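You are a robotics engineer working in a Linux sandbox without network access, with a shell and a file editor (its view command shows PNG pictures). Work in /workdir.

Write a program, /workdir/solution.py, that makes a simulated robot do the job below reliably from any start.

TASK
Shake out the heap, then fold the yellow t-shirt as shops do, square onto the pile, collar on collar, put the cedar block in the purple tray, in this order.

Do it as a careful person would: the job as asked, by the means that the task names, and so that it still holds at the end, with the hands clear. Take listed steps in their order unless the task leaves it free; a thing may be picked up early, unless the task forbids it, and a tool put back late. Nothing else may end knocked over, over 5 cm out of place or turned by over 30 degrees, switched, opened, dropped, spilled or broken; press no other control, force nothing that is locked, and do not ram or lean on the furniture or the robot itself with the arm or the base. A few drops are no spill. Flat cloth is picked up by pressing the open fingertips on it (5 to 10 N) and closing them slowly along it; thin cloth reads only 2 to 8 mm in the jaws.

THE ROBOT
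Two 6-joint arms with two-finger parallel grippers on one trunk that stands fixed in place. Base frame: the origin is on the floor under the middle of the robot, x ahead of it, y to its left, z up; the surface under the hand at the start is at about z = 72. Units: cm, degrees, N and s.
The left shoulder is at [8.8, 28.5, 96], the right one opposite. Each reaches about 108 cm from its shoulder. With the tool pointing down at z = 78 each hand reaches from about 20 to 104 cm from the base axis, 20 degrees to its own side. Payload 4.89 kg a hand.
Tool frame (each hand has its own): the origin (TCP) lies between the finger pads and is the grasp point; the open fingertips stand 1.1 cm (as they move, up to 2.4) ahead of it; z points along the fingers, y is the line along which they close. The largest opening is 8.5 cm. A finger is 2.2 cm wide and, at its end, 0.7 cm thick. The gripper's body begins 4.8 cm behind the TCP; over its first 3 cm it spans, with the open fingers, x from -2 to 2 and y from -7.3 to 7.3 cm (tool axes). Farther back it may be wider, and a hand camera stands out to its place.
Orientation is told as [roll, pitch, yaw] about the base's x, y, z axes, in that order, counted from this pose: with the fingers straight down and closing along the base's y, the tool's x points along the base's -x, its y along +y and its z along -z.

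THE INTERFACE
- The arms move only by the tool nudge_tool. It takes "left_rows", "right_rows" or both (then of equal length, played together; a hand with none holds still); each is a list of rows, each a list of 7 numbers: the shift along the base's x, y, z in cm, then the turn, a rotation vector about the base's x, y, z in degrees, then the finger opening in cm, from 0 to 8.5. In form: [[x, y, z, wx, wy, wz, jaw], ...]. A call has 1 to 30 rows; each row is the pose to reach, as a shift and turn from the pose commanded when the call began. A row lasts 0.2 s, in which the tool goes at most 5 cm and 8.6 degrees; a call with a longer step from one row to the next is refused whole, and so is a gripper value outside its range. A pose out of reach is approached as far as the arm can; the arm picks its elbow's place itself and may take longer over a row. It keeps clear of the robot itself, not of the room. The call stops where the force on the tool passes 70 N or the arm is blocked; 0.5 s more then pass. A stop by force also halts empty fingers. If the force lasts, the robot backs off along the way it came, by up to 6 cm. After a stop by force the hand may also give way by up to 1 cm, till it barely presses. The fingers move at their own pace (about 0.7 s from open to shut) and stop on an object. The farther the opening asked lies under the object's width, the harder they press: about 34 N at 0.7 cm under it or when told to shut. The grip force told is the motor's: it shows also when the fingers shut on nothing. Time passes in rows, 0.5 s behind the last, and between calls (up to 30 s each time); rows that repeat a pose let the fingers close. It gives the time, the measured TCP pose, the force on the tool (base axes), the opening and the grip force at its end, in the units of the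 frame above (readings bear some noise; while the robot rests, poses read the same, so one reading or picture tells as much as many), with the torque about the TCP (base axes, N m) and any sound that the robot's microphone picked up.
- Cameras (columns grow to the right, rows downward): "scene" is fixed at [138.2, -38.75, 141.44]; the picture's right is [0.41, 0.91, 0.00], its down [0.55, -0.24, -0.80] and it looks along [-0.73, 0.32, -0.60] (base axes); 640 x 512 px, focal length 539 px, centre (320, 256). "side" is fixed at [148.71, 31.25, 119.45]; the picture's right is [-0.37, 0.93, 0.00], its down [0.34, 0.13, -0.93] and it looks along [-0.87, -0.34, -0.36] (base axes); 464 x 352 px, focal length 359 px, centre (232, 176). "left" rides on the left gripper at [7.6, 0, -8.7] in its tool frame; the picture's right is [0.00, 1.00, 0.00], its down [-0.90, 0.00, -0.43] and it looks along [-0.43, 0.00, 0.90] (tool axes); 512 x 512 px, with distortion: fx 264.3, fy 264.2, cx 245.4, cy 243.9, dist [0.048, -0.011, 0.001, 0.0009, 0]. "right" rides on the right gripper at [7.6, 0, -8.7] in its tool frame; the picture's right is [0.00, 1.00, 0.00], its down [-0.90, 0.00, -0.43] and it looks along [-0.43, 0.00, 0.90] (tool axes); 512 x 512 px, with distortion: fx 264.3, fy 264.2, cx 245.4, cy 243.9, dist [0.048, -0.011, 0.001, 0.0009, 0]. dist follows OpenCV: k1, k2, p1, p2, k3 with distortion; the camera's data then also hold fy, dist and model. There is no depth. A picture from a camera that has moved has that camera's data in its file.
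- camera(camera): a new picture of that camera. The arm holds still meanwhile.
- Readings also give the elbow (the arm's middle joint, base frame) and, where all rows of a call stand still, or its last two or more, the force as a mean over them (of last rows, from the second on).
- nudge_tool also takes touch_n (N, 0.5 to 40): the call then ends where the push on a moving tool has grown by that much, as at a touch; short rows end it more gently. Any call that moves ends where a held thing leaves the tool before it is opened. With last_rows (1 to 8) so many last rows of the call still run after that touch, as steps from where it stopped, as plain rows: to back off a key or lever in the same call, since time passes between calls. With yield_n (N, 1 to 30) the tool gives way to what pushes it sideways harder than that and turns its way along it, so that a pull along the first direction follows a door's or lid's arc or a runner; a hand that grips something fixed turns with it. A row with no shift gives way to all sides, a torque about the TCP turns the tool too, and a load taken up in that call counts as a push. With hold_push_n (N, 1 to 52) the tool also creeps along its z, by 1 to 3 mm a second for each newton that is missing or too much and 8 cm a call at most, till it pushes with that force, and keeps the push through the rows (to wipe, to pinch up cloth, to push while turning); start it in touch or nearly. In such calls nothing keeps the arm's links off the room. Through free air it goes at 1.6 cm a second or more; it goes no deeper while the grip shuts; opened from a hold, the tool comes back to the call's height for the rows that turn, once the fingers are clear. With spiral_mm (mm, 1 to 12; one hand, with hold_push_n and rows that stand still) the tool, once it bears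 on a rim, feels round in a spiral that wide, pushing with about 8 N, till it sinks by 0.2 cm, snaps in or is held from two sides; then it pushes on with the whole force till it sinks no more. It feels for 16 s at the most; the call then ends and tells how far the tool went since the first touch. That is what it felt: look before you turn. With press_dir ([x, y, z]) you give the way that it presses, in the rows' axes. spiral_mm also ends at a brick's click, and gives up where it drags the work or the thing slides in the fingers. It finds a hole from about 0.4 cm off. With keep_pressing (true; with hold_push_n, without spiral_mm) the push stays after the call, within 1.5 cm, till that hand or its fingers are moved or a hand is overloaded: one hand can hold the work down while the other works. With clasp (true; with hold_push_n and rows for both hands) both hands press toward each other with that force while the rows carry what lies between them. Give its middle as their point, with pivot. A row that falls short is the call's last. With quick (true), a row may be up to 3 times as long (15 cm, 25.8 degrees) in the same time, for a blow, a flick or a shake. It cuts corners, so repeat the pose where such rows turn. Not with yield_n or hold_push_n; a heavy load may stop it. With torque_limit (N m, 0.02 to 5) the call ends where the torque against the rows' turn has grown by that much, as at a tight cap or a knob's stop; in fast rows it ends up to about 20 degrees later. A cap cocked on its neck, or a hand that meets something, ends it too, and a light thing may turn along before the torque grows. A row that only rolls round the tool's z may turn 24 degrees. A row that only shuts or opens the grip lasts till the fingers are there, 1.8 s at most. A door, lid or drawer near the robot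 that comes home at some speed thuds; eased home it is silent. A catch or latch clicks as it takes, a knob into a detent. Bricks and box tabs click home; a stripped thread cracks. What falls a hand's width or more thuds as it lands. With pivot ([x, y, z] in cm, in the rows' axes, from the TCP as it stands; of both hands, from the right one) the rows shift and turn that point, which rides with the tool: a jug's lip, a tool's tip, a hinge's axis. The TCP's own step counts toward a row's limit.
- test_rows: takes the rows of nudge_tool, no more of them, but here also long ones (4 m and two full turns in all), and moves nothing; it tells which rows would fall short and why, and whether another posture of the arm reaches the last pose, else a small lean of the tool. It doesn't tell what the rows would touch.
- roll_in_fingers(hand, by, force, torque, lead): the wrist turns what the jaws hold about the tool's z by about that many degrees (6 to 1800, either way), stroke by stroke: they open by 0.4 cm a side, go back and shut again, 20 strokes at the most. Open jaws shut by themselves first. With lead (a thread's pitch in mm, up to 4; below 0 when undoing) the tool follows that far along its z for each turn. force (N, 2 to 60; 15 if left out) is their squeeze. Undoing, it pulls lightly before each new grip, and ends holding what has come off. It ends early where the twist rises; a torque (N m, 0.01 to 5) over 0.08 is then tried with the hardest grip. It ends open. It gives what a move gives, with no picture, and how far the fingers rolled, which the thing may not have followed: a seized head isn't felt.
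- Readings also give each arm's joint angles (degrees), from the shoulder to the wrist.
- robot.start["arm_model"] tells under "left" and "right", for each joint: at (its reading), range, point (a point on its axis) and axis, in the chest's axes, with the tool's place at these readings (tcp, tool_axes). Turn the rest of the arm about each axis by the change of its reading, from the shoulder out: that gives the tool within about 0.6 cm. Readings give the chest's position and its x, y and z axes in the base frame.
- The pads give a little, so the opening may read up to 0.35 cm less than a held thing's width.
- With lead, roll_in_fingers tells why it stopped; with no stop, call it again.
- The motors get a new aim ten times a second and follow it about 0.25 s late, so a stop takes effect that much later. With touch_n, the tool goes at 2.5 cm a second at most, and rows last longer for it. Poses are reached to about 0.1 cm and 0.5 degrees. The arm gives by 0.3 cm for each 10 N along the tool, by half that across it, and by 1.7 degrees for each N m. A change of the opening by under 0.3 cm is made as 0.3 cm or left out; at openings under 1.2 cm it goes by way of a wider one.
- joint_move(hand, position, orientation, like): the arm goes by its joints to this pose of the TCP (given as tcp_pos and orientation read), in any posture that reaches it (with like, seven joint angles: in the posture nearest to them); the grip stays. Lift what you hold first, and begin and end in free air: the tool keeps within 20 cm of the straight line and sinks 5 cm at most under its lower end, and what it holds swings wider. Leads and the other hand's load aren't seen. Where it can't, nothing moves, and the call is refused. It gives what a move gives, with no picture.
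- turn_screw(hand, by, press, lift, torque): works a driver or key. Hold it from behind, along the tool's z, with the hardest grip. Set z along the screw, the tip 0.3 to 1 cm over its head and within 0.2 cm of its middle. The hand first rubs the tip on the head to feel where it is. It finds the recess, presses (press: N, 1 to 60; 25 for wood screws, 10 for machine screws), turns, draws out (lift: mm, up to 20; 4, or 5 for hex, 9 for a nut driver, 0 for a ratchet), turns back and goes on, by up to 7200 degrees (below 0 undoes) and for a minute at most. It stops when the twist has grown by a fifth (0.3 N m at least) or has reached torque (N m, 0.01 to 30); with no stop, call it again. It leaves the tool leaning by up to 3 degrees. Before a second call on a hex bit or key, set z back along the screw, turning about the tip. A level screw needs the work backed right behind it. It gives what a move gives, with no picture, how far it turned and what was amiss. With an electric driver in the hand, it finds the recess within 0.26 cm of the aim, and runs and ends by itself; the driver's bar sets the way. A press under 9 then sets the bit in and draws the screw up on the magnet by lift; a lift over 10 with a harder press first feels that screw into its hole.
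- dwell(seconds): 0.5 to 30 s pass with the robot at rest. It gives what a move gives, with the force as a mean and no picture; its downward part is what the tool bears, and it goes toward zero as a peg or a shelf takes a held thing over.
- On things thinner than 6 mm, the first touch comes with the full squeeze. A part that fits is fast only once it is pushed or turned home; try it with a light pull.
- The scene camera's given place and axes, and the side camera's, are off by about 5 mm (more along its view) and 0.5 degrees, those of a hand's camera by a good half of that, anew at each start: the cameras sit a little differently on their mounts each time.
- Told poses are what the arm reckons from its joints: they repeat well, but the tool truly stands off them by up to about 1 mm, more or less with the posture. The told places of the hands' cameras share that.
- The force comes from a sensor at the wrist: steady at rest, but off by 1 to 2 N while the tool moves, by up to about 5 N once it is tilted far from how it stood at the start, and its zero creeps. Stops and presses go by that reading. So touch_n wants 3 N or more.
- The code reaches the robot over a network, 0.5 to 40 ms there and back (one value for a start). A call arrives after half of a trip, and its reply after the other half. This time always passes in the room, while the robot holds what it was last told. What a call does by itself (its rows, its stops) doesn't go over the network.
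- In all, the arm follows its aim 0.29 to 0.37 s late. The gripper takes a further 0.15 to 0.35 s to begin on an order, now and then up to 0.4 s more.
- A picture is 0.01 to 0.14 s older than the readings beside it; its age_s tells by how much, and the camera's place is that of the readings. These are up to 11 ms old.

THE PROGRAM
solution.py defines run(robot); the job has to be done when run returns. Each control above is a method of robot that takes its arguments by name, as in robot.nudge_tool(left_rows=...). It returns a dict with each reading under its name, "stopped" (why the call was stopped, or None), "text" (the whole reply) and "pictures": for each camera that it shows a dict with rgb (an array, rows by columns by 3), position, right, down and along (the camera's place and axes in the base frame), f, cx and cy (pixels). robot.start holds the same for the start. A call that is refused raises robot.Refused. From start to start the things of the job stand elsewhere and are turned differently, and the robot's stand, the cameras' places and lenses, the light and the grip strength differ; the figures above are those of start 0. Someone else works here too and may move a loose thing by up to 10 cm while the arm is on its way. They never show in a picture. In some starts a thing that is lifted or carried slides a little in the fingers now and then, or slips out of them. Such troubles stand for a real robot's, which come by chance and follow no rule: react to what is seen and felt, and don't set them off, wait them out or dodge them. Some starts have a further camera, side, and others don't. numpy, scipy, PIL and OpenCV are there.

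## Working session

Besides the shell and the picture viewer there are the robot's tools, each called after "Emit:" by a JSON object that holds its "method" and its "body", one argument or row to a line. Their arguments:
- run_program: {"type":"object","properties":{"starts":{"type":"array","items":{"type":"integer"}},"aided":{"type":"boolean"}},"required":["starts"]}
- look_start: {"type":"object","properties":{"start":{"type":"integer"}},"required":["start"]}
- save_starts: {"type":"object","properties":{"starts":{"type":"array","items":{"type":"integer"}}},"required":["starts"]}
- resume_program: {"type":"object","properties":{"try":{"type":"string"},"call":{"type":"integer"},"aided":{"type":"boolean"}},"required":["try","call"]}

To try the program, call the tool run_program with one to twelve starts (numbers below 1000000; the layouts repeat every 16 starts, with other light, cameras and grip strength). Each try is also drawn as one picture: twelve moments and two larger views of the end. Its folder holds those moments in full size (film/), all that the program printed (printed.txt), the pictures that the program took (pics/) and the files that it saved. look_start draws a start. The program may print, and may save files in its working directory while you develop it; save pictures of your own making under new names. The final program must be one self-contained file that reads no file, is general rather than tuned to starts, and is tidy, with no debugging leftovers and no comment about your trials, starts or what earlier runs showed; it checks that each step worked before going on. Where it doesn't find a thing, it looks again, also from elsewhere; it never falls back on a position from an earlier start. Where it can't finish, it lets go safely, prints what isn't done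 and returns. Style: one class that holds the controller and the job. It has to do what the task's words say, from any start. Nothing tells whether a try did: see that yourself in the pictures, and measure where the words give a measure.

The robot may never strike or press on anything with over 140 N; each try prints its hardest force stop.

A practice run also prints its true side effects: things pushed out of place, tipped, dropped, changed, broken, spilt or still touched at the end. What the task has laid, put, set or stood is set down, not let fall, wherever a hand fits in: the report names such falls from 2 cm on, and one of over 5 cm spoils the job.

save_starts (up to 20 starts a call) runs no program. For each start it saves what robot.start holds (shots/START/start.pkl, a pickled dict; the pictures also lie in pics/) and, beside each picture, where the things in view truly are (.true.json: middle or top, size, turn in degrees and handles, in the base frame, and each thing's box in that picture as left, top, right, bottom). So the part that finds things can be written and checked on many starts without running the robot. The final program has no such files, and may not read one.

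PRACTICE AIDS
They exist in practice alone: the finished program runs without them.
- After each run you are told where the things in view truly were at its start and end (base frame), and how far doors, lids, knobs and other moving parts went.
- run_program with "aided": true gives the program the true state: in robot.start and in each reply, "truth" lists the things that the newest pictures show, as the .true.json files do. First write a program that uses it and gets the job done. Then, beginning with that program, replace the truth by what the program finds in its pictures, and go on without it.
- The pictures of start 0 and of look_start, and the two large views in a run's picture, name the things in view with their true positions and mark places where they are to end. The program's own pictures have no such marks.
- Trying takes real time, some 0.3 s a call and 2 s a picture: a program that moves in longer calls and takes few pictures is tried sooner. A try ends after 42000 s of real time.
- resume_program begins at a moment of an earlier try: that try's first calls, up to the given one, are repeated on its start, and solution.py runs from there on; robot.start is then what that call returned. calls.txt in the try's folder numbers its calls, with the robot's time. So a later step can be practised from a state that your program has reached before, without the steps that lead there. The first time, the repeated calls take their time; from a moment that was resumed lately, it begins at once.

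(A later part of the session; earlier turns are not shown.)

View /workdir/dev/o.png

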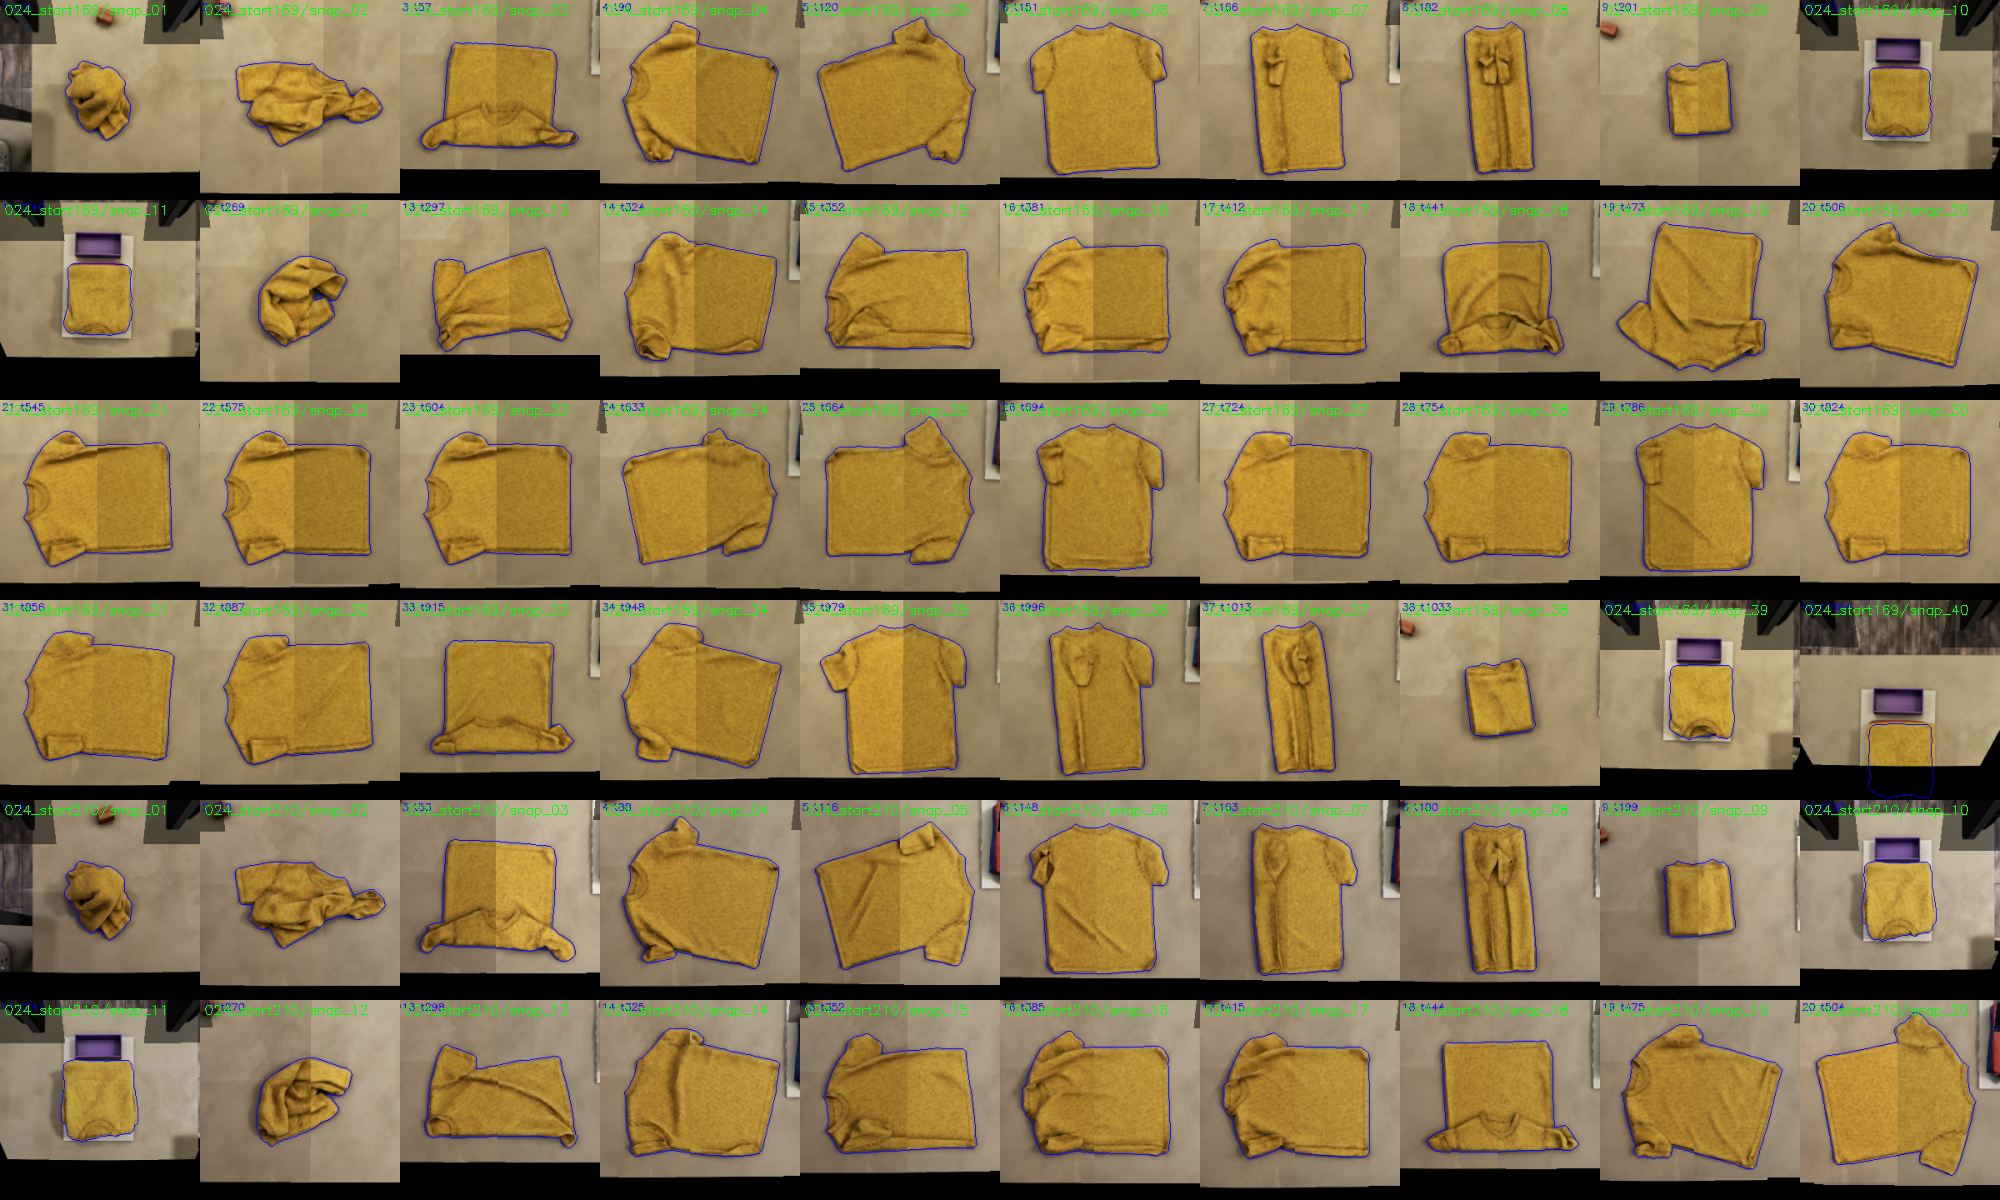

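```bash
cd /workdir && wc dev/main.py && sed -n 1,420p dev/main.py
```

```text
 1192  7798 64022 dev/main.py
"""Shakes out a t-shirt, folds it as shops do, lays it on the pile and puts the block in the tray."""
import itertools

import cv2
import numpy as np
from scipy import ndimage, optimize
from scipy.spatial.transform import Rotation

HANDS = ("left", "right")
SIDE = {"left": 1.0, "right": -1.0}
OTHER = {"left": "right", "right": "left"}
BASE = {hand: np.array([6.0, 42.0 * SIDE[hand], 96.0]) for hand in HANDS}
TABLE = 72.0
AHEAD = np.array([1.0, 0.0])
UP = np.array([0.0, 0.0, 1.0])
TOOL_DOWN = np.diag([-1.0, 1.0, -1.0])

# A pose is a vector: the point between the fingertips, the yaw, the wrist's lean (x, y) and the opening.
TIP, XY, YAW, LEAN, JAW = slice(0, 3), slice(0, 2), 3, slice(4, 6), 6

# Pictures are redrawn on a level map of the room.
CELL = 0.25
CORNER = np.array([10.0, -95.0])
GRID = CORNER + CELL * np.stack(np.meshgrid(np.arange(500), np.arange(780), indexing="ij"), -1)

# Half of the flat shirt's outline, as (along from the hem, across from the middle).
SHIRT = np.array([(0, 0), (0, 15.5), (25, 16), (25.2, 18), (29, 19.8), (34, 18.8), (37, 15), (38, 13),
                  (41.6, 6.5), (42.8, 5.2), (41.8, 2.5), (41.6, 0)])
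FLAT = np.vstack([SHIRT, SHIRT[-2:0:-1] * (1, -1)])
LENGTH = SHIRT[:, 0].max()
HEM = 2 * SHIRT[1, 1]
PILE = 4.7
TRAY = (14.6, 7.2)
APPROACH = 12.0
ROUNDS = 9


def unit(v):
    v = np.asarray(v, float)
    return v / (np.linalg.norm(v, axis=-1, keepdims=True) + 1e-9)


def across(v):
    """The level vector turned a quarter to the left."""
    return np.array([-v[1], v[0]])


def heading(v):
    return float(np.degrees(np.arctan2(v[1], v[0])))


def direction(angle):
    return np.array([np.cos(np.radians(angle)), np.sin(np.radians(angle))])


def nearest(angle, to, period=360.0):
    """The angle, shifted by whole periods as near as can be to another."""
    return to + (angle - to + period / 2) % period - period / 2


def pose(xy, height, yaw=0.0, lean=(0.0, 0.0), jaw=0.0):
    return np.array([xy[0], xy[1], TABLE + height, yaw, lean[0], lean[1], jaw], float)


def shifted(p, xy=(0.0, 0.0), up=0.0, jaw=None):
    p = p + [xy[0], xy[1], up, 0, 0, 0, 0]
    if jaw is not None:
        p[JAW] = jaw
    return p


def rotation(p):
    return Rotation.from_rotvec([-p[5], p[4], 0.0], degrees=True) * Rotation.from_rotvec(UP * p[YAW], degrees=True)


def backward(p):
    """The unit vector from the fingertips to the wrist."""
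    tilt = np.radians(np.hypot(p[4], p[5]))
    return np.append(unit(p[LEAN]) * np.sin(tilt), np.cos(tilt))


def tcp(p):
    finger = np.sqrt(5.7 ** 2 - (max(p[JAW], 1.0) / 2 - 0.5) ** 2) - 3.2
    return p[TIP] + backward(p) * finger


def cells(points):
    """Map coordinates of level points, for sampling."""
    return np.moveaxis((np.asarray(points) - CORNER) / CELL, -1, 0)


def sample(image, points):
    return ndimage.map_coordinates(image, cells(points), order=1, mode="nearest")


def resampled(ring, step):
    """Evenly spaced points round a closed outline."""
    ring = np.vstack([ring, ring[:1]])
    run = np.append(0.0, np.cumsum(np.linalg.norm(np.diff(ring, axis=0), axis=1)))
    stops = np.linspace(0.0, run[-1], max(int(run[-1] / step), 8), endpoint=False)
    return np.stack([np.interp(stops, run, ring[:, k]) for k in (0, 1)], 1)


def outline(mask):
    """The outline of a region, counter-clockwise, a point every 0.4 cm."""
    rings = cv2.findContours(mask.astype(np.uint8), cv2.RETR_EXTERNAL, cv2.CHAIN_APPROX_NONE)[0]
    ring = CORNER + CELL * max(rings, key=len)[:, 0, ::-1]
    if cv2.contourArea(ring.astype(np.float32), oriented=True) < 0:
        ring = ring[::-1]
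    return resampled(ndimage.gaussian_filter1d(ring, 1.0, axis=0, mode="wrap"), 0.4)


def regions(mask, least, most=np.inf):
    """The connected regions with an area between two bounds (square cm), the largest first."""
    labels, _ = ndimage.label(mask)
    areas = np.bincount(labels.ravel())[1:] * CELL ** 2
    return [ndimage.binary_fill_holes(labels == k + 1) for k in np.argsort(-areas) if least <= areas[k] <= most]


def rectangle(mask):
    """A region's middle, its long axis, its length and its width."""
    box = cv2.boxPoints(cv2.minAreaRect(GRID[mask].astype(np.float32))).astype(float)
    short, long = sorted((box[1] - box[0], box[2] - box[1]), key=np.linalg.norm)
    return box.mean(0), unit(long), np.linalg.norm(long), np.linalg.norm(short)


def hull(mask):
    filled = np.zeros(mask.shape, np.uint8)
    cv2.fillConvexPoly(filled, cv2.convexHull(cv2.findNonZero(mask.astype(np.uint8))), 1)
    return filled > 0


def depth_in(mask):
    """How far each cell lies inside a region (cm)."""
    return cv2.distanceTransform(mask.astype(np.uint8), cv2.DIST_L2, cv2.DIST_MASK_PRECISE) * CELL


def placed(frame, points):
    """Points given as (along, across) in a frame (x, y, heading), on the table."""
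    along = direction(frame[2])
    return frame[:2] + np.asarray(points, float) @ np.array([along, across(along)])


def local(frame, points):
    along = direction(frame[2])
    return (points - frame[:2]) @ np.array([along, across(along)]).T


class Setback(Exception):
    """A step did not work."""


class ShirtFolder:
    """The controller of both arms, and the job."""

    def __init__(self, robot):
        self.robot = robot
        self.state = robot.start
        self.aim = {hand: self.measured(hand, pose(AHEAD, 0, jaw=min(self.width(hand), 8.5))) for hand in HANDS}
        self.table = (np.abs(GRID[..., 0] - 68) < 18) & (np.abs(GRID[..., 1]) < 25)
        self.room = self.pile = self.size = self.tray = self.block = self.shirt = None
        self.piled, self.results = False, 0

    # ---- the arms

    def width(self, hand):
        return self.state[hand + "_grip_width"]

    def force(self, hand):
        return np.array(self.state[hand + "_contact_force"], float)

    def measured(self, hand, like):
        """The hand's pose as it reads, with the opening of another pose and its yaw near that one's."""
        turn = Rotation.from_euler("xyz", self.state[hand + "_orientation"], degrees=True)
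        axis = turn.apply(UP)
        p = pose(AHEAD, 0, lean=unit(axis[:2]) * np.degrees(np.arccos(min(axis[2], 1.0))), jaw=like[JAW])
        p[YAW] = nearest((rotation(p).inv() * turn).as_rotvec(degrees=True)[2], like[YAW])
        p[TIP] += self.state[hand + "_tcp_pos"] - tcp(p)
        return p

    @staticmethod
    def joints(hand, p):
        """The arm's wrist, the knuckle before it, its plane's normal and its span from the base."""
        tool = -backward(p)
        wrist = tcp(p) - 24.2 * tool
        flat = (wrist - BASE[hand])[:2]
        angle = heading(flat) + SIDE[hand] * np.degrees(np.arcsin(min(1.0, 13.4 / np.linalg.norm(flat))))
        left = np.append(across(direction(angle)), 0.0)
        knuckle = wrist - 10.0 * unit(np.cross(tool, left))
        return wrist, knuckle, left, knuckle + 13.4 * SIDE[hand] * left - BASE[hand]

    def spare(self, hand, p):
        """How much reach the arm has left (cm)."""
        return 81.6 - np.linalg.norm(self.joints(hand, p)[3])

    def twist(self, hand, p):
        """The angle of the arm's last joint."""
        wrist, knuckle, left, _ = self.joints(hand, p)
        link, facing = unit(wrist - knuckle), rotation(p).apply([1.0, 0.0, 0.0])
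        angle = np.degrees(np.arctan2(np.cross(link, facing) @ backward(p), link @ facing))
        return nearest(angle, p[YAW] - heading(left) + 90)

    def links(self, hand, p):
        """The arm as a chain of balls: their middles and radii."""
        wrist, knuckle, left, span = self.joints(hand, p)
        base, inward, link = BASE[hand], -SIDE[hand] * left, unit(wrist - knuckle)
        length = np.linalg.norm(span)
        along = np.clip((length ** 2 + 42.5 ** 2 - 39.2 ** 2) / (2 * length), -42.5, 42.5)
        elbow = base + unit(span) * along + np.cross(unit(span), left) * np.sqrt(42.5 ** 2 - along ** 2)
        lens_side, closing, tool = (rotation(p).as_matrix() @ TOOL_DOWN).T
        palm = tcp(p) - 7.5 * tool
        spread = closing * (1.5 + 0.42 * p[JAW])
        lens = palm + 7.6 * lens_side - 2.5 * tool
        parts = [(base + 13.8 * inward, elbow + 13.8 * inward, 6.8), (elbow, base + span, 5.0),
                 (base + span, knuckle + inward, 5.0), (knuckle - link, wrist + link, 5.0),
                 (wrist - tool, palm - 3 * tool, 4.8), (palm - spread, palm + spread, 2.6),
                 (lens, lens - 2 * tool, 4.2), (palm, p[TIP] - 1.5 * tool, 1.5 + 0.4 * p[JAW])]
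        steps = np.linspace(0, 1, 12)[:, None]
        return np.vstack([a + steps * (b - a) for a, b, _ in parts]), np.repeat([r for *_, r in parts], len(steps))

    def gap(self, poses):
        """The least gap between the two arms (cm)."""
        (p, r), (q, s) = (self.links(hand, poses[hand]) for hand in HANDS)
        return float((np.linalg.norm(p[:, None] - q[None], axis=2) - r[:, None] - s[None]).min())

    def margin(self, ways):
        """How well the arms can follow their ways together; below 0 they can't."""
        worst = np.inf
        for left, right in zip(ways["left"], ways["right"]):
            poses = {"left": left, "right": right}
            worst = min(worst, self.gap(poses))
            for hand, p in poses.items():
                worst = min(worst, 20 * self.spare(hand, p), (168 - abs(self.twist(hand, p))) / 2)
        return worst

    def reaching(self, hand, p, toward=None, reserve=0.6):
        """The pose, leant toward the arm's base no more than it needs to keep some reach in reserve."""
        if self.spare(hand, p) >= reserve:
            return p
        toward = unit(BASE[hand][:2] - p[XY]) if toward is None else toward
        leant = p.copy()
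        leant[LEAN] = 68.0 * toward
        low, high = 0.0, 1.0
        for _ in range(7):
            share = (low + high) / 2
            low, high = (low, share) if self.spare(hand, p + share * (leant - p)) >= reserve else (share, high)
        return p + high * (leant - p)

    def play(self, paths, **options):
        """Plays one pose a row, and tells whether the hands got to the end."""
        count = max(len(path) for path in paths.values())
        for first in range(0, count, 30):
            rows, ends = {}, {}
            for hand, path in paths.items():
                part = (path + [path[-1]] * (count - len(path)))[first:first + 30]
                origin, undo = tcp(self.aim[hand]), rotation(self.aim[hand]).inv()
                rows[hand + "_rows"] = [np.r_[tcp(p) - origin, (rotation(p) * undo).as_rotvec(degrees=True),
                                              np.clip(p[JAW], 0.0, 8.5)].tolist() for p in part]
                ends[hand] = part[-1]
            self.state = self.robot.nudge_tool(**rows, **options)
            self.odd()  # dev
            found = {hand: self.measured(hand, end) for hand, end in ends.items()}
            arrived = not self.state["stopped"] and all(
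                np.linalg.norm(found[hand][TIP] - end[TIP]) < 1.8 and np.abs(found[hand] - end)[3:6].max() < 7
                for hand, end in ends.items())
            self.aim.update(ends if arrived else found)
            if not arrived:
                return False
        return True

    def rows(self, ways, step=4.8, turn=8.3):
        """Cuts the hands' ways (poses or lists of poses, passed together) into rows."""
        ways = {hand: way if isinstance(way, list) else [way] for hand, way in ways.items()}
        paths = {hand: [self.aim[hand]] for hand in ways}
        for k in range(max(len(way) for way in ways.values())):
            legs = {hand: (paths[hand][-1], way[min(k, len(way) - 1)]) for hand, way in ways.items()}
            for count in itertools.count(1):
                if all(self.short(a, b, count, step, turn) for a, b in legs.values()):
                    break
            for hand, (a, b) in legs.items():
                paths[hand] += list(np.linspace(a, b, count + 1)[1:])
        return {hand: path[1:] for hand, path in paths.items()}

    @staticmethod
    def short(a, b, count, step, turn):
        """Whether so many rows from one pose to another each keep within a shift and a turn."""
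        if np.linalg.norm((b - a)[TIP]) > count * step:
            return False
        poses = np.linspace(a, b, count + 1)
        return all(np.linalg.norm(tcp(q) - tcp(p)) <= step
                   and np.degrees((rotation(q) * rotation(p).inv()).magnitude()) <= turn
                   for p, q in zip(poses, poses[1:]))

    def move(self, ways, step=4.8, turn=8.3):
        """Takes the hands along their ways, leaning them where their reach needs it."""
        paths = {hand: [p if self.spare(hand, p) > 0.2 else self.reaching(hand, p) for p in path]
                 for hand, path in self.rows(ways, step, turn).items()}
        for _ in range(4):
            if self.play(self.rows(paths, 4.95, 8.55)):
                return
            if self.state["stopped"]:
                break
            apart = sum(np.linalg.norm(np.array(path)[:, TIP] - self.aim[hand][TIP], axis=1)
                        for hand, path in paths.items())
            paths = {hand: path[min(np.argmin(apart) + 2, len(path) - 1):] for hand, path in paths.items()}
        raise Setback("an arm was held up: %s" % (self.state["stopped"] or "out of reach"))

    @staticmethod
    def rest(hand):
        return pose((42.0, 42.0 * SIDE[hand]), 30.0, jaw=4.0)

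    def travel(self, goals, height=16.0):
        """Takes the hands to their goals over the things on the table and clear of each other."""
        goals = {**self.aim, **goals}

        def raised(poses):
            return {hand: self.reaching(hand, shifted(p, up=max(0.0, TABLE + height - p[2])))
                    for hand, p in poses.items()}

        start, end = raised(self.aim), raised(goals)
        rest = {hand: self.rest(hand) for hand in HANDS}
        detours = [[]] + [[{**start, hand: end[hand]}] for hand in HANDS]
        detours += [[{**start, hand: rest[hand]}, {**end, hand: rest[hand]}] for hand in HANDS]
        detours += [[{**start, first: rest[first]}, rest, {**rest, last: end[last]}]
                    for first in HANDS for last in HANDS]
        choices = []
        for detour in detours:
            stops = [start, *detour, end]
            ways = {hand: [self.reaching(hand, p) for a, b in zip(stops, stops[1:])
                           for p in np.linspace(a[hand], b[hand], 6)[1:]] for hand in HANDS}
            choices.append((min(self.gap(dict(zip(HANDS, pair))) for pair in zip(*ways.values())), stops))
            if choices[-1][0] >= min(1.0, self.gap(start) - 0.1, self.gap(end) - 0.1):
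                break
        stops = [self.aim, *max(choices, key=lambda choice: choice[0])[1], goals]
        stops = [b for a, b in zip(stops, stops[1:]) if any(np.abs(a[h] - b[h]).max() > 0.05 for h in HANDS)]
        if stops:
            self.move({hand: [stop[hand] for stop in stops] for hand in HANDS})

    # ---- the eyes

    @staticmethod
    def redrawn(picture, height):
        """A picture's colours on the map at some height, and how much each cell's view is worth."""
        rays = np.dstack([GRID, np.full(GRID.shape[:2], TABLE + height)]) - picture["position"]
        axes = np.array([picture["right"], picture["down"], picture["along"]])
        x, y, depth = np.moveaxis((rays @ axes.T).astype(np.float32), -1, 0)
        x, y = (np.clip(c / np.maximum(depth, 1e-3), -1.5, 1.5) for c in (x, y))
        k1, k2, p1, p2, k3 = picture.get("dist", np.zeros(5))
        r2 = x * x + y * y
        gain = 1 + r2 * (k1 + r2 * (k2 + r2 * k3))
        u = (x * gain + 2 * p1 * x * y + p2 * (r2 + 2 * x * x)) * picture["f"] + picture["cx"]
        v = (y * gain + p1 * (r2 + 2 * y * y) + 2 * p2 * x * y) * picture.get("fy", picture["f"]) + picture["cy"]
        past_fingers = (y < 0.1) | ((np.abs(x) < 0.26) & (y < 0.5))
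        seen = (depth > 1) & (u > 1) & (u < picture["rgb"].shape[1] - 2) & (v > 1) & past_fingers
        rgb = cv2.remap(picture["rgb"], u.astype(np.float32), v.astype(np.float32), cv2.INTER_LINEAR)
        return rgb.astype(np.float32) + 4, seen * (2500 / (np.maximum(depth, 1) ** 2 * (1 + r2))) ** 3

    def tints(self, pictures, height):
        """Redness, blueness and lightness against the table's, as logarithms, from several pictures."""
        total, weights = 0.0, 1e-9
        for picture in pictures:
            rgb, weight = self.redrawn(picture, height)
            tones = rgb[self.table & (weight > 0)][::7]
            if len(tones):
                hues = np.log(tones[:, ::2] / tones[:, 1:2])
                odd = np.abs(hues - np.median(hues, axis=0)).max(1)
                tones = tones[odd <= odd.min() + 0.15]
                total = total + rgb / np.median(tones, axis=0) * weight[..., None]
                weights = weights + weight
        if np.ndim(weights) == 0:
            raise Setback("the table is not in view")
        rgb = np.log(cv2.GaussianBlur((total + 1e-9) / weights[..., None], (0, 0), 0.7))
        return rgb[..., 0] - rgb[..., 1], rgb[..., 2] - rgb[..., 1], np.where(weights > 1e-8, rgb[..., 1], np.nan)

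    def coloured(self, pictures, height):
        """Where the table shows yellow, red or purple, and where it is seen at all."""
        red, blue, light = self.tints(pictures, height)
        inside = depth_in(self.table) > 2.0
        masks = {"yellow": (blue < -0.33) & (red < 0.2 - 0.35 * blue) & (depth_in(~self.table) < 4.0),
                 "red": (red > 0.2) & (red > 0.15 - 0.45 * blue) & (blue < 0.3) & inside,
                 "purple": (blue > 0.35) & (red > 0.0) & inside}
        return {"seen": ~np.isnan(light), **{name: ndimage.binary_opening(mask) for name, mask in masks.items()}}

    def pictures(self, hands=HANDS):
        return [self.robot.camera(camera=hand)["pictures"][hand] for hand in hands]

    def viewpoint(self, hand, spot, distance):
        """A pose from which the hand's camera looks down on a spot, as steeply as the arm can."""
        home = unit(BASE[hand][:2] - spot)
        for lean in range(0, 50, 5):
            p = pose(spot - 0.04 * distance * AHEAD + home * (distance - 10) * np.sin(np.radians(lean)),
                     (distance - 10) * np.cos(np.radians(lean)), lean=home * lean, jaw=8.5)
            if self.spare(hand, p) > 0.6:
                break
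        return p

    def look(self, spot, distance=52.0):
        """Pictures of a spot from both hands, side by side over it."""
        spot = np.clip(spot, (45.0, -25.0), (78.0, 25.0))
        self.travel({hand: self.viewpoint(hand, spot + (0.0, 14.0 * SIDE[hand]), distance) for hand in HANDS})
        return self.pictures()

    def look_closely(self, hand, spot, distance):
        """A picture of a spot from one hand, with the other at rest."""
        self.travel({hand: self.viewpoint(hand, spot, distance), OTHER[hand]: self.rest(OTHER[hand])})
        return self.pictures([hand])

    def survey(self):
        """Finds the table and the things on it, from further places if the first don't show them."""
        pictures = []
        for x, y, lean in ((48, 26, 0), (48, 26, -30), (42, 42, 10), (58, 42, -15)):
            self.travel({hand: pose((x, y * SIDE[hand]), 54.0, lean=(lean, 0), jaw=8.5) for hand in HANDS})
            pictures += self.pictures()
            if len(pictures) >= 4 and (self.pile is not None or self.find_table(pictures)) and self.chart(pictures):
                return
        raise Setback("the shirt or the pile is not to be seen")

    def find_table(self, pictures):
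        """Takes the table's top as the rectangle round the largest plain area."""
        red, blue, light = self.tints(pictures, 0.0)
```

```bash
cd /workdir && sed -n 420,800p dev/main.py
```

```text
        red, blue, light = self.tints(pictures, 0.0)
        light = np.nan_to_num(light, nan=-9.0)
        rough = ndimage.uniform_filter(np.abs(light - ndimage.uniform_filter(light, 7)), 7)
        plain = (np.abs(red) < 0.07) & (np.abs(blue) < 0.11) & (np.abs(light) < 0.7) & (rough < 0.03)
        for core in regions(depth_in(plain) > 5.0, 500.0):
            middle, axis, length, width = rectangle(depth_in(~core) < 5.5)
            self.table = (np.abs(local(np.append(middle, heading(axis)), GRID)) < (length / 2, width / 2)).all(2)
            return True
        return False

    def chart(self, pictures):
        """Notes where the things are and what room is free. Tells whether the shirt and the pile are known."""
        masks = self.coloured(pictures, 1.5)
        shirts, piles, trays = regions(masks["yellow"], 120.0), regions(masks["red"], 150.0), self.trays(masks)
        if piles and (self.pile is None or piles[0].sum() * CELL ** 2 > 350.0):
            self.pile = np.append(GRID[piles[0]].mean(0), 0.0 if self.pile is None else self.pile[2])
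            self.room = self.table & (depth_in(~hull(piles[0] | trays[0] if trays else piles[0])) > 4.5)
        if self.pile is None or not shirts:
            return False
        self.shirt = shirts[0]
        self.tray = next((GRID[tray].mean(0) for tray in trays), None)
        self.block = next((GRID[block].mean(0) for block in self.blocks(masks)), None)
        return True

    @staticmethod
    def trays(masks):
        return regions(ndimage.binary_opening(masks["purple"], np.ones((7, 7))), 25.0)

    def blocks(self, masks):
        return [mask for mask in regions(masks["red"], 6.0, 50.0)
                if rectangle(mask)[2] < 9.0 and rectangle(mask)[3] > 1.8
                and np.abs(local(self.pile, GRID[mask].mean(0))).max() > 14.0]

    def free_spot(self, size, wanted):
        """The middle of a free rectangle of the table, as near as can be to a wanted spot."""
        window = np.round(np.array(size) / CELL).astype(int)
        taken = ~self.room | (self.block is not None and np.linalg.norm(GRID - self.block, axis=2) < 3.5)
        blocked = ndimage.uniform_filter(taken.astype(np.float32), window) * size[0] * size[1]
        cost = np.linalg.norm((GRID - wanted) * (1.5, 1.0), axis=2) + 0.7 * blocked
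        return GRID[np.unravel_index(np.argmin(cost), cost.shape)]

    def measure_pile(self):
        """Takes the pile's middle and the heading of its collar from close above."""
        hand = "left" if self.pile[1] > 0 else "right"
        for distance in (42.0, 52.0):
            masks = self.coloured(self.look_closely(hand, self.pile[:2], distance), 3.5)
            for top in regions(masks["red"], 150.0)[:1]:
                middle, _, length, width = rectangle(top)
                self.pile[:2] = middle
                if masks["seen"][depth_in(~top) < 1.0].all():
                    self.size = np.array([length, width]) + 0.7
                    axis = self.side_axis(top)
                    along = (GRID[top] - middle) @ axis
                    notched = np.sum(along > along.max() - 1.5) < np.sum(along < along.min() + 1.5)
                    self.pile[2] = heading(axis if notched else -axis)
                    self.note('pile', self.pile, self.size)  # dev
                    return
        raise Setback("the pile is not to be seen")

    @staticmethod
    def side_axis(mask):
        """The direction of the line midway between an oblong region's long sides."""
        middle, axis, length, _ = rectangle(mask)
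        points = local(np.append(middle, heading(axis)), GRID[mask])
        inner = points[np.abs(points[:, 0]) < length / 2 - 3.5]
        return direction(heading(axis) + np.degrees(np.arctan(np.polyfit(inner[:, 0], inner[:, 1], 1)[0])))

    def see_shirt(self, spot, height=0.4):
        """Takes the shirt's region from above a spot, going after it if it isn't all in view."""
        for attempt in range(4):
            pictures = self.look(spot, 52.0 + 4 * attempt)
            masks = self.coloured(pictures, height)
            found = regions(masks["yellow"], 120.0)
            self.block = next((GRID[block].mean(0) for block in self.blocks(masks)), self.block)
            if found:
                self.shirt = found[0]
                if masks["seen"][depth_in(~self.shirt) < 1.0].all():
                    break
            else:
                self.survey()
            spot = GRID[self.shirt].mean(0)
        self.snap(pictures, height)  # dev
        return pictures

    def fit(self, model, frame):
        """The frame in which an outline fits the shirt best, with little regard to the sleeves."""
        model = resampled(model, 0.8)
        outside = depth_in(~self.shirt) - depth_in(self.shirt)
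        weight = np.where((model[:, 0] > 24.0) & (np.abs(model[:, 1]) > 12.0), 0.1, 1.0)
        return optimize.least_squares(lambda f: weight * sample(outside, placed(f, model)), frame, loss="cauchy",
                                      f_scale=0.5, x_scale=(1, 1, 3), max_nfev=30).x

    def hem(self):
        """The frame of the shirt, if a straight hem with square corners shows."""
        ring = outline(self.shirt)
        before, after = unit(ring - np.roll(ring, 8, 0)), unit(np.roll(ring, -8, 0) - ring)
        bend = np.degrees(np.arctan2(before[:, 0] * after[:, 1] - before[:, 1] * after[:, 0], (before * after).sum(1)))
        corners = np.flatnonzero((bend > 35) & (bend == ndimage.maximum_filter1d(bend, 17, mode="wrap")))
        outside = depth_in(~self.shirt) - depth_in(self.shirt)
        found = []
        for i, j in itertools.permutations(corners, 2):
            edge = ring[j] - ring[i]
            if abs(np.linalg.norm(edge) - HEM) < 4.0 and (j - i) % len(ring) * 0.4 < HEM + 7.0:
                frame = np.append((ring[i] + ring[j]) / 2, heading(across(edge)))
                half = np.linalg.norm(edge) / 2
                model = [(0, w) for w in np.linspace(-half, half, 15)]
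                model += [(s, side * half) for s in np.arange(2, 17, 2) for side in (1, -1)]
                found.append((np.abs(sample(outside, placed(frame, model))).mean(), frame, ring[[i, j]]))
        self.note('hems', [(round(e, 2), f) for e, f, c in found])  # dev
        error, frame, ends = min(found, key=lambda item: item[0], default=(np.inf, None, None))
        return (frame, ends) if error < 1.6 else (None, None)

    def shows_front(self, pictures, frame, height):
        """Whether the front's deep neckline shows in the middle under the collar."""
        window = np.dstack(np.meshgrid(np.arange(LENGTH - 11, LENGTH, 0.1), np.arange(-8, 8, 0.1), indexing="ij"))
        angles = np.radians(np.linspace(-60, 60, 25))
        arcs = np.array([(11 - top - deep * np.cos(angles), 8 + shift + half * np.sin(angles))
                         for top in np.arange(-0.4, 2.7, 0.2) for deep in (4.6, 5.1, 5.6)
                         for half in (4.5, 5.0, 5.5, 6.0) for shift in np.arange(-1.6, 1.7, 0.4)])
        scores = []
        for picture in pictures:
            light = sample(np.log(self.redrawn(picture, height)[0][..., :2].sum(2)), placed(frame, window))
            groove = ndimage.gaussian_filter(light, 7.0) - ndimage.gaussian_filter(light, 1.5)
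            depths = ndimage.map_coordinates(groove, 10 * arcs.swapaxes(0, 1), order=1)
            scores.append(np.percentile(depths, 35, axis=1).max())
        self.note('front', np.array(scores) * 1000)  # dev
        return np.mean(scores) > 0.023

    # ---- handling cloth

    def pinching(self, hand, spot, out, thick=0.2, jaw=4.0, normal=None, reserve=0.6):
        """The pose with one fingertip on the cloth at a spot and the other outside its edge, and the way out.

        Where the reach is short, the hand leans along the edge, or its jaws swing a little, rather toward a normal.
        """
        choices = []
        for swing in (0, 22, -22, 45, -45):
            way = direction(heading(out) + swing)
            aside = across(way) * (1.0 if across(way) @ (BASE[hand][:2] - spot) > 0 else -1.0)
            p = pose(spot + way * jaw / 2, thick / 2, nearest(heading(way) - 90, -60 * SIDE[hand], 180.0),
                     way * np.degrees(0.6 * thick / jaw), jaw)
            p = self.reaching(hand, p, aside, reserve)
            lean = p[LEAN] @ aside
            cost = lean + 0.5 * abs(swing) - (0.0 if normal is None else 16.0 * way @ normal)
            choices.append((cost, shifted(p, up=1.1 * np.sin(np.radians(lean))), way))
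        return min(choices, key=lambda choice: choice[0])[1:]

    def pinch(self, grips, press=7.0):
        """Presses the open fingertips down and sweeps the outer one in. Tells whether all hands hold cloth."""
        self.travel({hand: shifted(p, up=2.0) for hand, (p, _) in grips.items()}, APPROACH)
        free = {hand: self.force(hand)[2] for hand in grips}
        goals = {hand: shifted(p, up=-0.15) for hand, (p, _) in grips.items()}
        for _ in range(6):
            self.move({hand: [p, p] for hand, p in goals.items()}, step=1.2)
            lack = {hand: press - (self.force(hand)[2] - free[hand]) for hand in grips}
            self.show('down')  # dev
            goals = {hand: shifted(p, up=-0.35 if lack[hand] > press - 1 else -lack[hand] / 33.0)
                     for hand, p in goals.items()}
            if all(-12.0 < lack[hand] < press - 2.0 for hand in grips):
                break
        paths = {}
        for hand, p in goals.items():
            out = grips[hand][1]
            openings = np.r_[np.linspace(p[JAW], 0.0, int(p[JAW] / 0.8) + 1), 0.0, 0.0, 0.0]
            closed = np.minimum(p[JAW] - np.r_[p[JAW], openings[:-1]], p[JAW] - 0.5)
            paths[hand] = [shifted(p, across(out) * 0.15 * (1 - k % 2) - out * closed[k] / 2, jaw=opening)
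                           for k, opening in enumerate(openings)]
        self.play(paths)
        self.show('pinched')  # dev
        return self.holding(grips)

    def holding(self, hands):
        return all(self.width(hand) > 0.1 for hand in hands)

    def release(self, hands=HANDS, jaw=3.0):
        """Opens the fingers where they are, draws them out of the cloth and straightens the hands."""
        ways = {}
        for hand in hands:
            p, back = shifted(self.aim[hand], jaw=max(jaw, self.aim[hand][JAW])), backward(self.aim[hand])
            clear = shifted(p, back[:2] * 3.0, 8.0)
            clear[LEAN] /= 2
            way = [shifted(p, up=0.2 * k) for k in range(1, 5)] + [shifted(p, back[:2] * 2.0, 0.8 + back[2] * 2.0), clear]
            ways[hand] = [self.reaching(hand, p) for p in way]
        self.move(ways)

    def corner_grip(self, hand, tip, thick=0.3, normal=None):
        """The pinch of the shirt's corner at a tip of its outline."""
        near = GRID[self.shirt]
        inward = unit(near[np.linalg.norm(near - tip, axis=1) < 6.0].mean(0) - tip)
        return self.pinching(hand, tip + inward * 3.0, -inward, thick, normal=normal)

    def far_ends(self):
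        """The two points of the shirt's outline that lie farthest apart."""
        ring = outline(self.shirt)
        apart = np.linalg.norm(ring[:, None] - ring[None], axis=2)
        return ring[list(np.unravel_index(np.argmax(apart), apart.shape))]

    def trailing_ends(self, drawn):
        """The two corners that hung lowest when the shirt was laid by drawing it in some direction."""
        ring = outline(self.shirt)
        ends = np.array([ring[np.argmax(ring @ (side * across(drawn) - drawn))] for side in (0.8, -0.8)])
        if np.linalg.norm(ends[0] - ends[1]) < 18.0:
            sides = ring[[np.argmax(ring @ across(drawn)), np.argmin(ring @ across(drawn))]]
            ends[1] = sides[np.argmax(np.linalg.norm(sides - ends[0], axis=1))]
        return ends

    def sleeve_ends(self, frame):
        """The upper corners of the two cuffs."""
        ring = outline(self.shirt)
        return np.array([ring[np.argmax(local(frame, ring) @ (0.6, side))] for side in (1, -1)])

    def see_heap(self, hand, height):
        """Takes the shirt's region from close above with one hand."""
        pictures = self.look_closely(hand, GRID[self.shirt].mean(0), 44.0)
        self.shirt = next(iter(regions(self.coloured(pictures, height)["yellow"], 120.0)), self.shirt)
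        self.snap(pictures, height)  # dev

    def fetch(self, middle):
        """Draws the heap by one end to where both hands reach it."""
        hand = "left" if GRID[self.shirt].mean(0)[1] > middle[1] else "right"
        self.see_heap(hand, 0.8)
        spot = GRID[self.shirt].mean(0)
        tip = min(self.far_ends(), key=lambda end: SIDE[hand] * end[1])
        grip, out = self.corner_grip(hand, tip, 0.6)
        yaw = grip[YAW] + nearest(heading(middle - tip) - heading(tip - spot), 0.0)
        yaw = np.clip(yaw, -60 * SIDE[hand] - 80, -60 * SIDE[hand] + 80)
        end = middle - (0.0, 16.0 * SIDE[hand])
        if self.pinch({hand: (grip, out)}):
            way = [shifted(grip, up=5.0, jaw=0.0), pose(end, 4.0, yaw), pose(end, 1.0, yaw)]
            self.move({hand: [self.reaching(hand, p) for p in way]}, step=4.0)
        self.release([hand], 4.0)

    def lift_off(self, middle):
        """Lifts the shirt off the pile by its top layer, and lays it down where both hands reach it."""
        hand = "left" if self.pile[1] > 0 else "right"
        self.see_heap(hand, PILE)
        spot = GRID[np.unravel_index(np.argmax(depth_in(self.shirt)), self.shirt.shape)]
        grip, out = self.pinching(hand, spot, across(AHEAD) * SIDE[hand], 0.0, 5.0)
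        self.travel({hand: shifted(grip, up=14.0)})
        if self.pinch({hand: (shifted(grip, up=self.lower(hand, grip)), out)}, 5.0):
            first, last = (middle + (0.0, side * SIDE[hand]) for side in (10.0, -14.0))
            way = [pose(spot, 48.0, grip[YAW]), *(pose(*stop, grip[YAW]) for stop in ((first, 48.0), (first, 26.0), (last, 1.0)))]
            self.move({hand: [self.reaching(hand, p) for p in way]}, step=3.0)
        self.release([hand], 4.0)

    def turned(self, hand, grip, normal, spot, height, turn=0.0, over=0.0, lean=35.0, tilt=(0.0, 0.0)):
        """The pose in which a grip follows its edge, turned level by an angle and turned over by a share."""
        slant = nearest(heading(grip[1]) - heading(normal), 0.0)
        edge = direction(heading(normal) + turn)
        outward = direction(slant) * (np.cos(np.pi * over), 1.0) @ np.array([edge, across(edge)])
        return self.reaching(hand, pose(spot, height, grip[0][YAW] + turn - 2 * slant * over,
                                        lean * min(1.0, 2 * over) * outward + tilt))

    def easiest(self, grips, ways):
        """Of the two ways round that each hand can pinch, those that leave most room: the margin, grips and ways."""
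        ways = {hand: [self.reaching(hand, shifted(p, up=APPROACH)), p, shifted(p, -out * p[JAW] / 2, jaw=0.0),
                       *ways[hand]] for hand, (p, out) in grips.items()}
        turns = {}
        for hand in HANDS:
            twists = np.array([self.twist(hand, p) for p in ways[hand]])
            turns[hand] = sorted((0, 180, -180), key=lambda turn: np.abs(twists + turn).max())[:2]
        choices = []
        for pair in itertools.product(*turns.values()):
            whole = {hand: [p + np.eye(7)[YAW] * turn for p in ways[hand]] for hand, turn in zip(HANDS, pair)}
            choices.append((self.margin(whole), {hand: (whole[hand][1], grips[hand][1]) for hand in HANDS},
                            {hand: whole[hand][3:] for hand in HANDS}))
            if choices[-1][0] > 3.0:
                break
        return max(choices, key=lambda choice: choice[0])

    def held_way(self, grips, normal, stops, half):
        """The hands' poses while they hold an edge: each stop is its middle, height, turn and share turned over.

        The higher they are, the more the arms stay bent, which keeps each elbow above the other hand.
        """
        start, ways = heading(grips["left"][0][XY] - grips["right"][0][XY]), {hand: [] for hand in HANDS}
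        for hand, (middle, height, turn, over) in itertools.product(HANDS, stops):
            spot = middle + SIDE[hand] * half * direction(start + turn)
            p = self.turned(hand, grips[hand], normal, spot, height, turn, over)
            ways[hand].append(self.reaching(hand, p, reserve=0.6 + height / 12))
        return ways

    def lay_out(self, ends, normal, options, length):
        """Lifts the shirt by two corners, pulls it taut, shakes it and lays it down by drawing it along.

        The normal points out of the edge between the corners, if they have one. Each option is (its merit, the
        middle of the place, the direction to draw in, whether to turn the shirt over). Gives the place
        and the direction, or None for that if the shirt didn't stay in both hands.
        """
        plans = []
        for pair, bias in itertools.product((ends, ends[::-1]), [None] if normal is None else [normal, -normal]):
            grips = {hand: self.corner_grip(hand, end, normal=bias) for hand, end in zip(HANDS, pair)}
            edge = grips["left"][0][XY] - grips["right"][0][XY]
            for (merit, middle, drawn, flip), side in itertools.product(options, (1, -1)):
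                line = side * across(drawn)
                turn = nearest(heading(line) - heading(edge), 0.0)
                if line[1] < -0.5 or edge[1] < -15.0 or abs(turn) > 125:
                    continue
                if normal is not None and flip != (direction(heading(normal) + turn) @ drawn < 0):
                    continue
                first, last = middle - drawn * (length / 2 + 1.0), middle + drawn * (length / 2 - 2.0)
                here = ends.mean(0)
                stops = [(here, 8.0, 0.0, 0.2), (here, 24.0, 0.0, 0.4), ((here + middle) / 2, 47.0, turn / 3, 0.5),
                         ((middle + first) / 2, 47.0, turn, 0.5), (first, length + 2.0, turn, 0.5)]
                stops += [(first + f * (last - first), (1 - f) * (length - 4.0) + 1.2, turn, 0.5 + f * f / 2)
                          for f in np.linspace(0.1, 1.0, 5)]
                stops = [(*stop[:3], stop[3] * flip) for stop in stops]
                ways = self.held_way(grips, drawn if normal is None else normal, stops[1:], HEM / 2 + 0.5)
                margin, chosen, _ = self.easiest(grips, ways)
                plans.append((3.0 * min(margin, 2.2) + merit - abs(turn) / 100, chosen, stops, middle, drawn))
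        self.note('plans', np.array([p[0] for p in plans]))  # dev
        _, grips, stops, middle, drawn = max(plans, key=lambda plan: plan[0])
        normal, widest = (drawn, 21.0) if normal is None else (normal, HEM / 2 + 1.0)
        if not self.pinch(grips):
            self.release()
            return GRID[self.shirt].mean(0), None
        half = np.linalg.norm(self.aim["left"][XY] - self.aim["right"][XY]) / 2
        self.move(self.held_way(grips, normal, stops[:4], np.clip(half - 0.5, 10.0, widest)))
        self.show('lifted')  # dev
        if self.holding(HANDS):
            half = self.stretch(widest + 2.0) - 0.3
            self.shake(drawn)
        self.peek()  # dev
        kept = self.holding(HANDS)
        self.move(self.held_way(grips, normal, stops[4:], np.clip(half, 10.0, widest)), step=4.0)
        self.show('laid')  # dev
        self.release()
        return middle, drawn if kept else None

    def stretch(self, most):
        """Moves the hands apart until the cloth is taut or half their distance is at its most. Gives that half."""
        line = self.aim["left"][XY] - self.aim["right"][XY]
        room = np.clip(most - np.linalg.norm(line) / 2, 0.5, 8.0)
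        ways = {hand: [self.reaching(hand, shifted(self.aim[hand], SIDE[hand] * unit(line) * room * f), reserve=4.0)
                       for f in (0.25, 0.5, 0.75, 1.0)] for hand in HANDS}
        self.play(self.rows(ways, step=0.5), touch_n=3.5)
        self.show('taut')  # dev
        return np.linalg.norm(self.aim["left"][XY] - self.aim["right"][XY]) / 2

    def shake(self, way):
        """Flaps the hanging shirt to and fro, then lets it come to rest."""
        line = unit(self.aim["left"][XY] - self.aim["right"][XY])
        beats = [(4, -5), (4, -5), (-4, 0), (-4, 0), (4, -6), (-3, 0), (3, -6), (-3, 0), (0, -6), (0, 0)] + [(0, 0)] * 4
        self.play({hand: [self.reaching(hand, shifted(self.aim[hand], way * out * 0.8 - SIDE[hand] * line * 0.5, up))
                          for out, up in beats] for hand in HANDS}, quick=True)

    def turn_over(self, takes, normal, height, spread=0.0):
        """Folds an edge over in an arc, along which the hands spread. Each take is (spot, thickness, goal).

        Tells whether both hands got hold of the cloth; if not, it stays where it was.
        """
        plans = []
        for pair, reserve in itertools.product((takes, takes[::-1]), (0.6, 5.5)):
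            grips, ways = {}, {}
            for hand, (spot, thick, goal), other in zip(HANDS, pair, pair[::-1]):
                grips[hand], ways[hand] = self.pinching(hand, spot, normal, thick, reserve=reserve), []
                arc, apart = 0.3 * np.linalg.norm(goal - spot), spread * unit(spot - other[0])
                for f in np.linspace(0.125, 1.0, 8):
                    gone, bow = (1 - np.cos(np.pi * f)) / 2, np.sin(np.pi * f)
                    p = self.turned(hand, grips[hand], normal, spot + (goal - spot) * gone + apart * bow,
                                    0.3 + f * (height - 0.3) + arc * bow, over=f)
                    ways[hand].append(self.reaching(hand, p, reserve=reserve))
            margin, grips, ways = self.easiest(grips, ways)
            leaning = sum(np.linalg.norm(grips[hand][0][LEAN]) for hand in HANDS)
            plans.append((min(margin, 3.0) - leaning / 10, grips, ways))
        self.note('plans', np.array([p[0] for p in plans]))  # dev
        _, grips, ways = max(plans, key=lambda plan: plan[0])
        held = self.pinch(grips)
        if held:
            self.move(ways, step=3.0)
            self.show('folded')  # dev
            self.peek()  # dev
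        self.release(jaw=2.5)
        return held

    # ---- the job

    def on_pile(self):
        """Whether some of the shirt was last seen over the pile."""
        return np.any(np.all(np.abs(local(self.pile, GRID[self.shirt])) < self.size / 2 - 1.0, axis=1))
```

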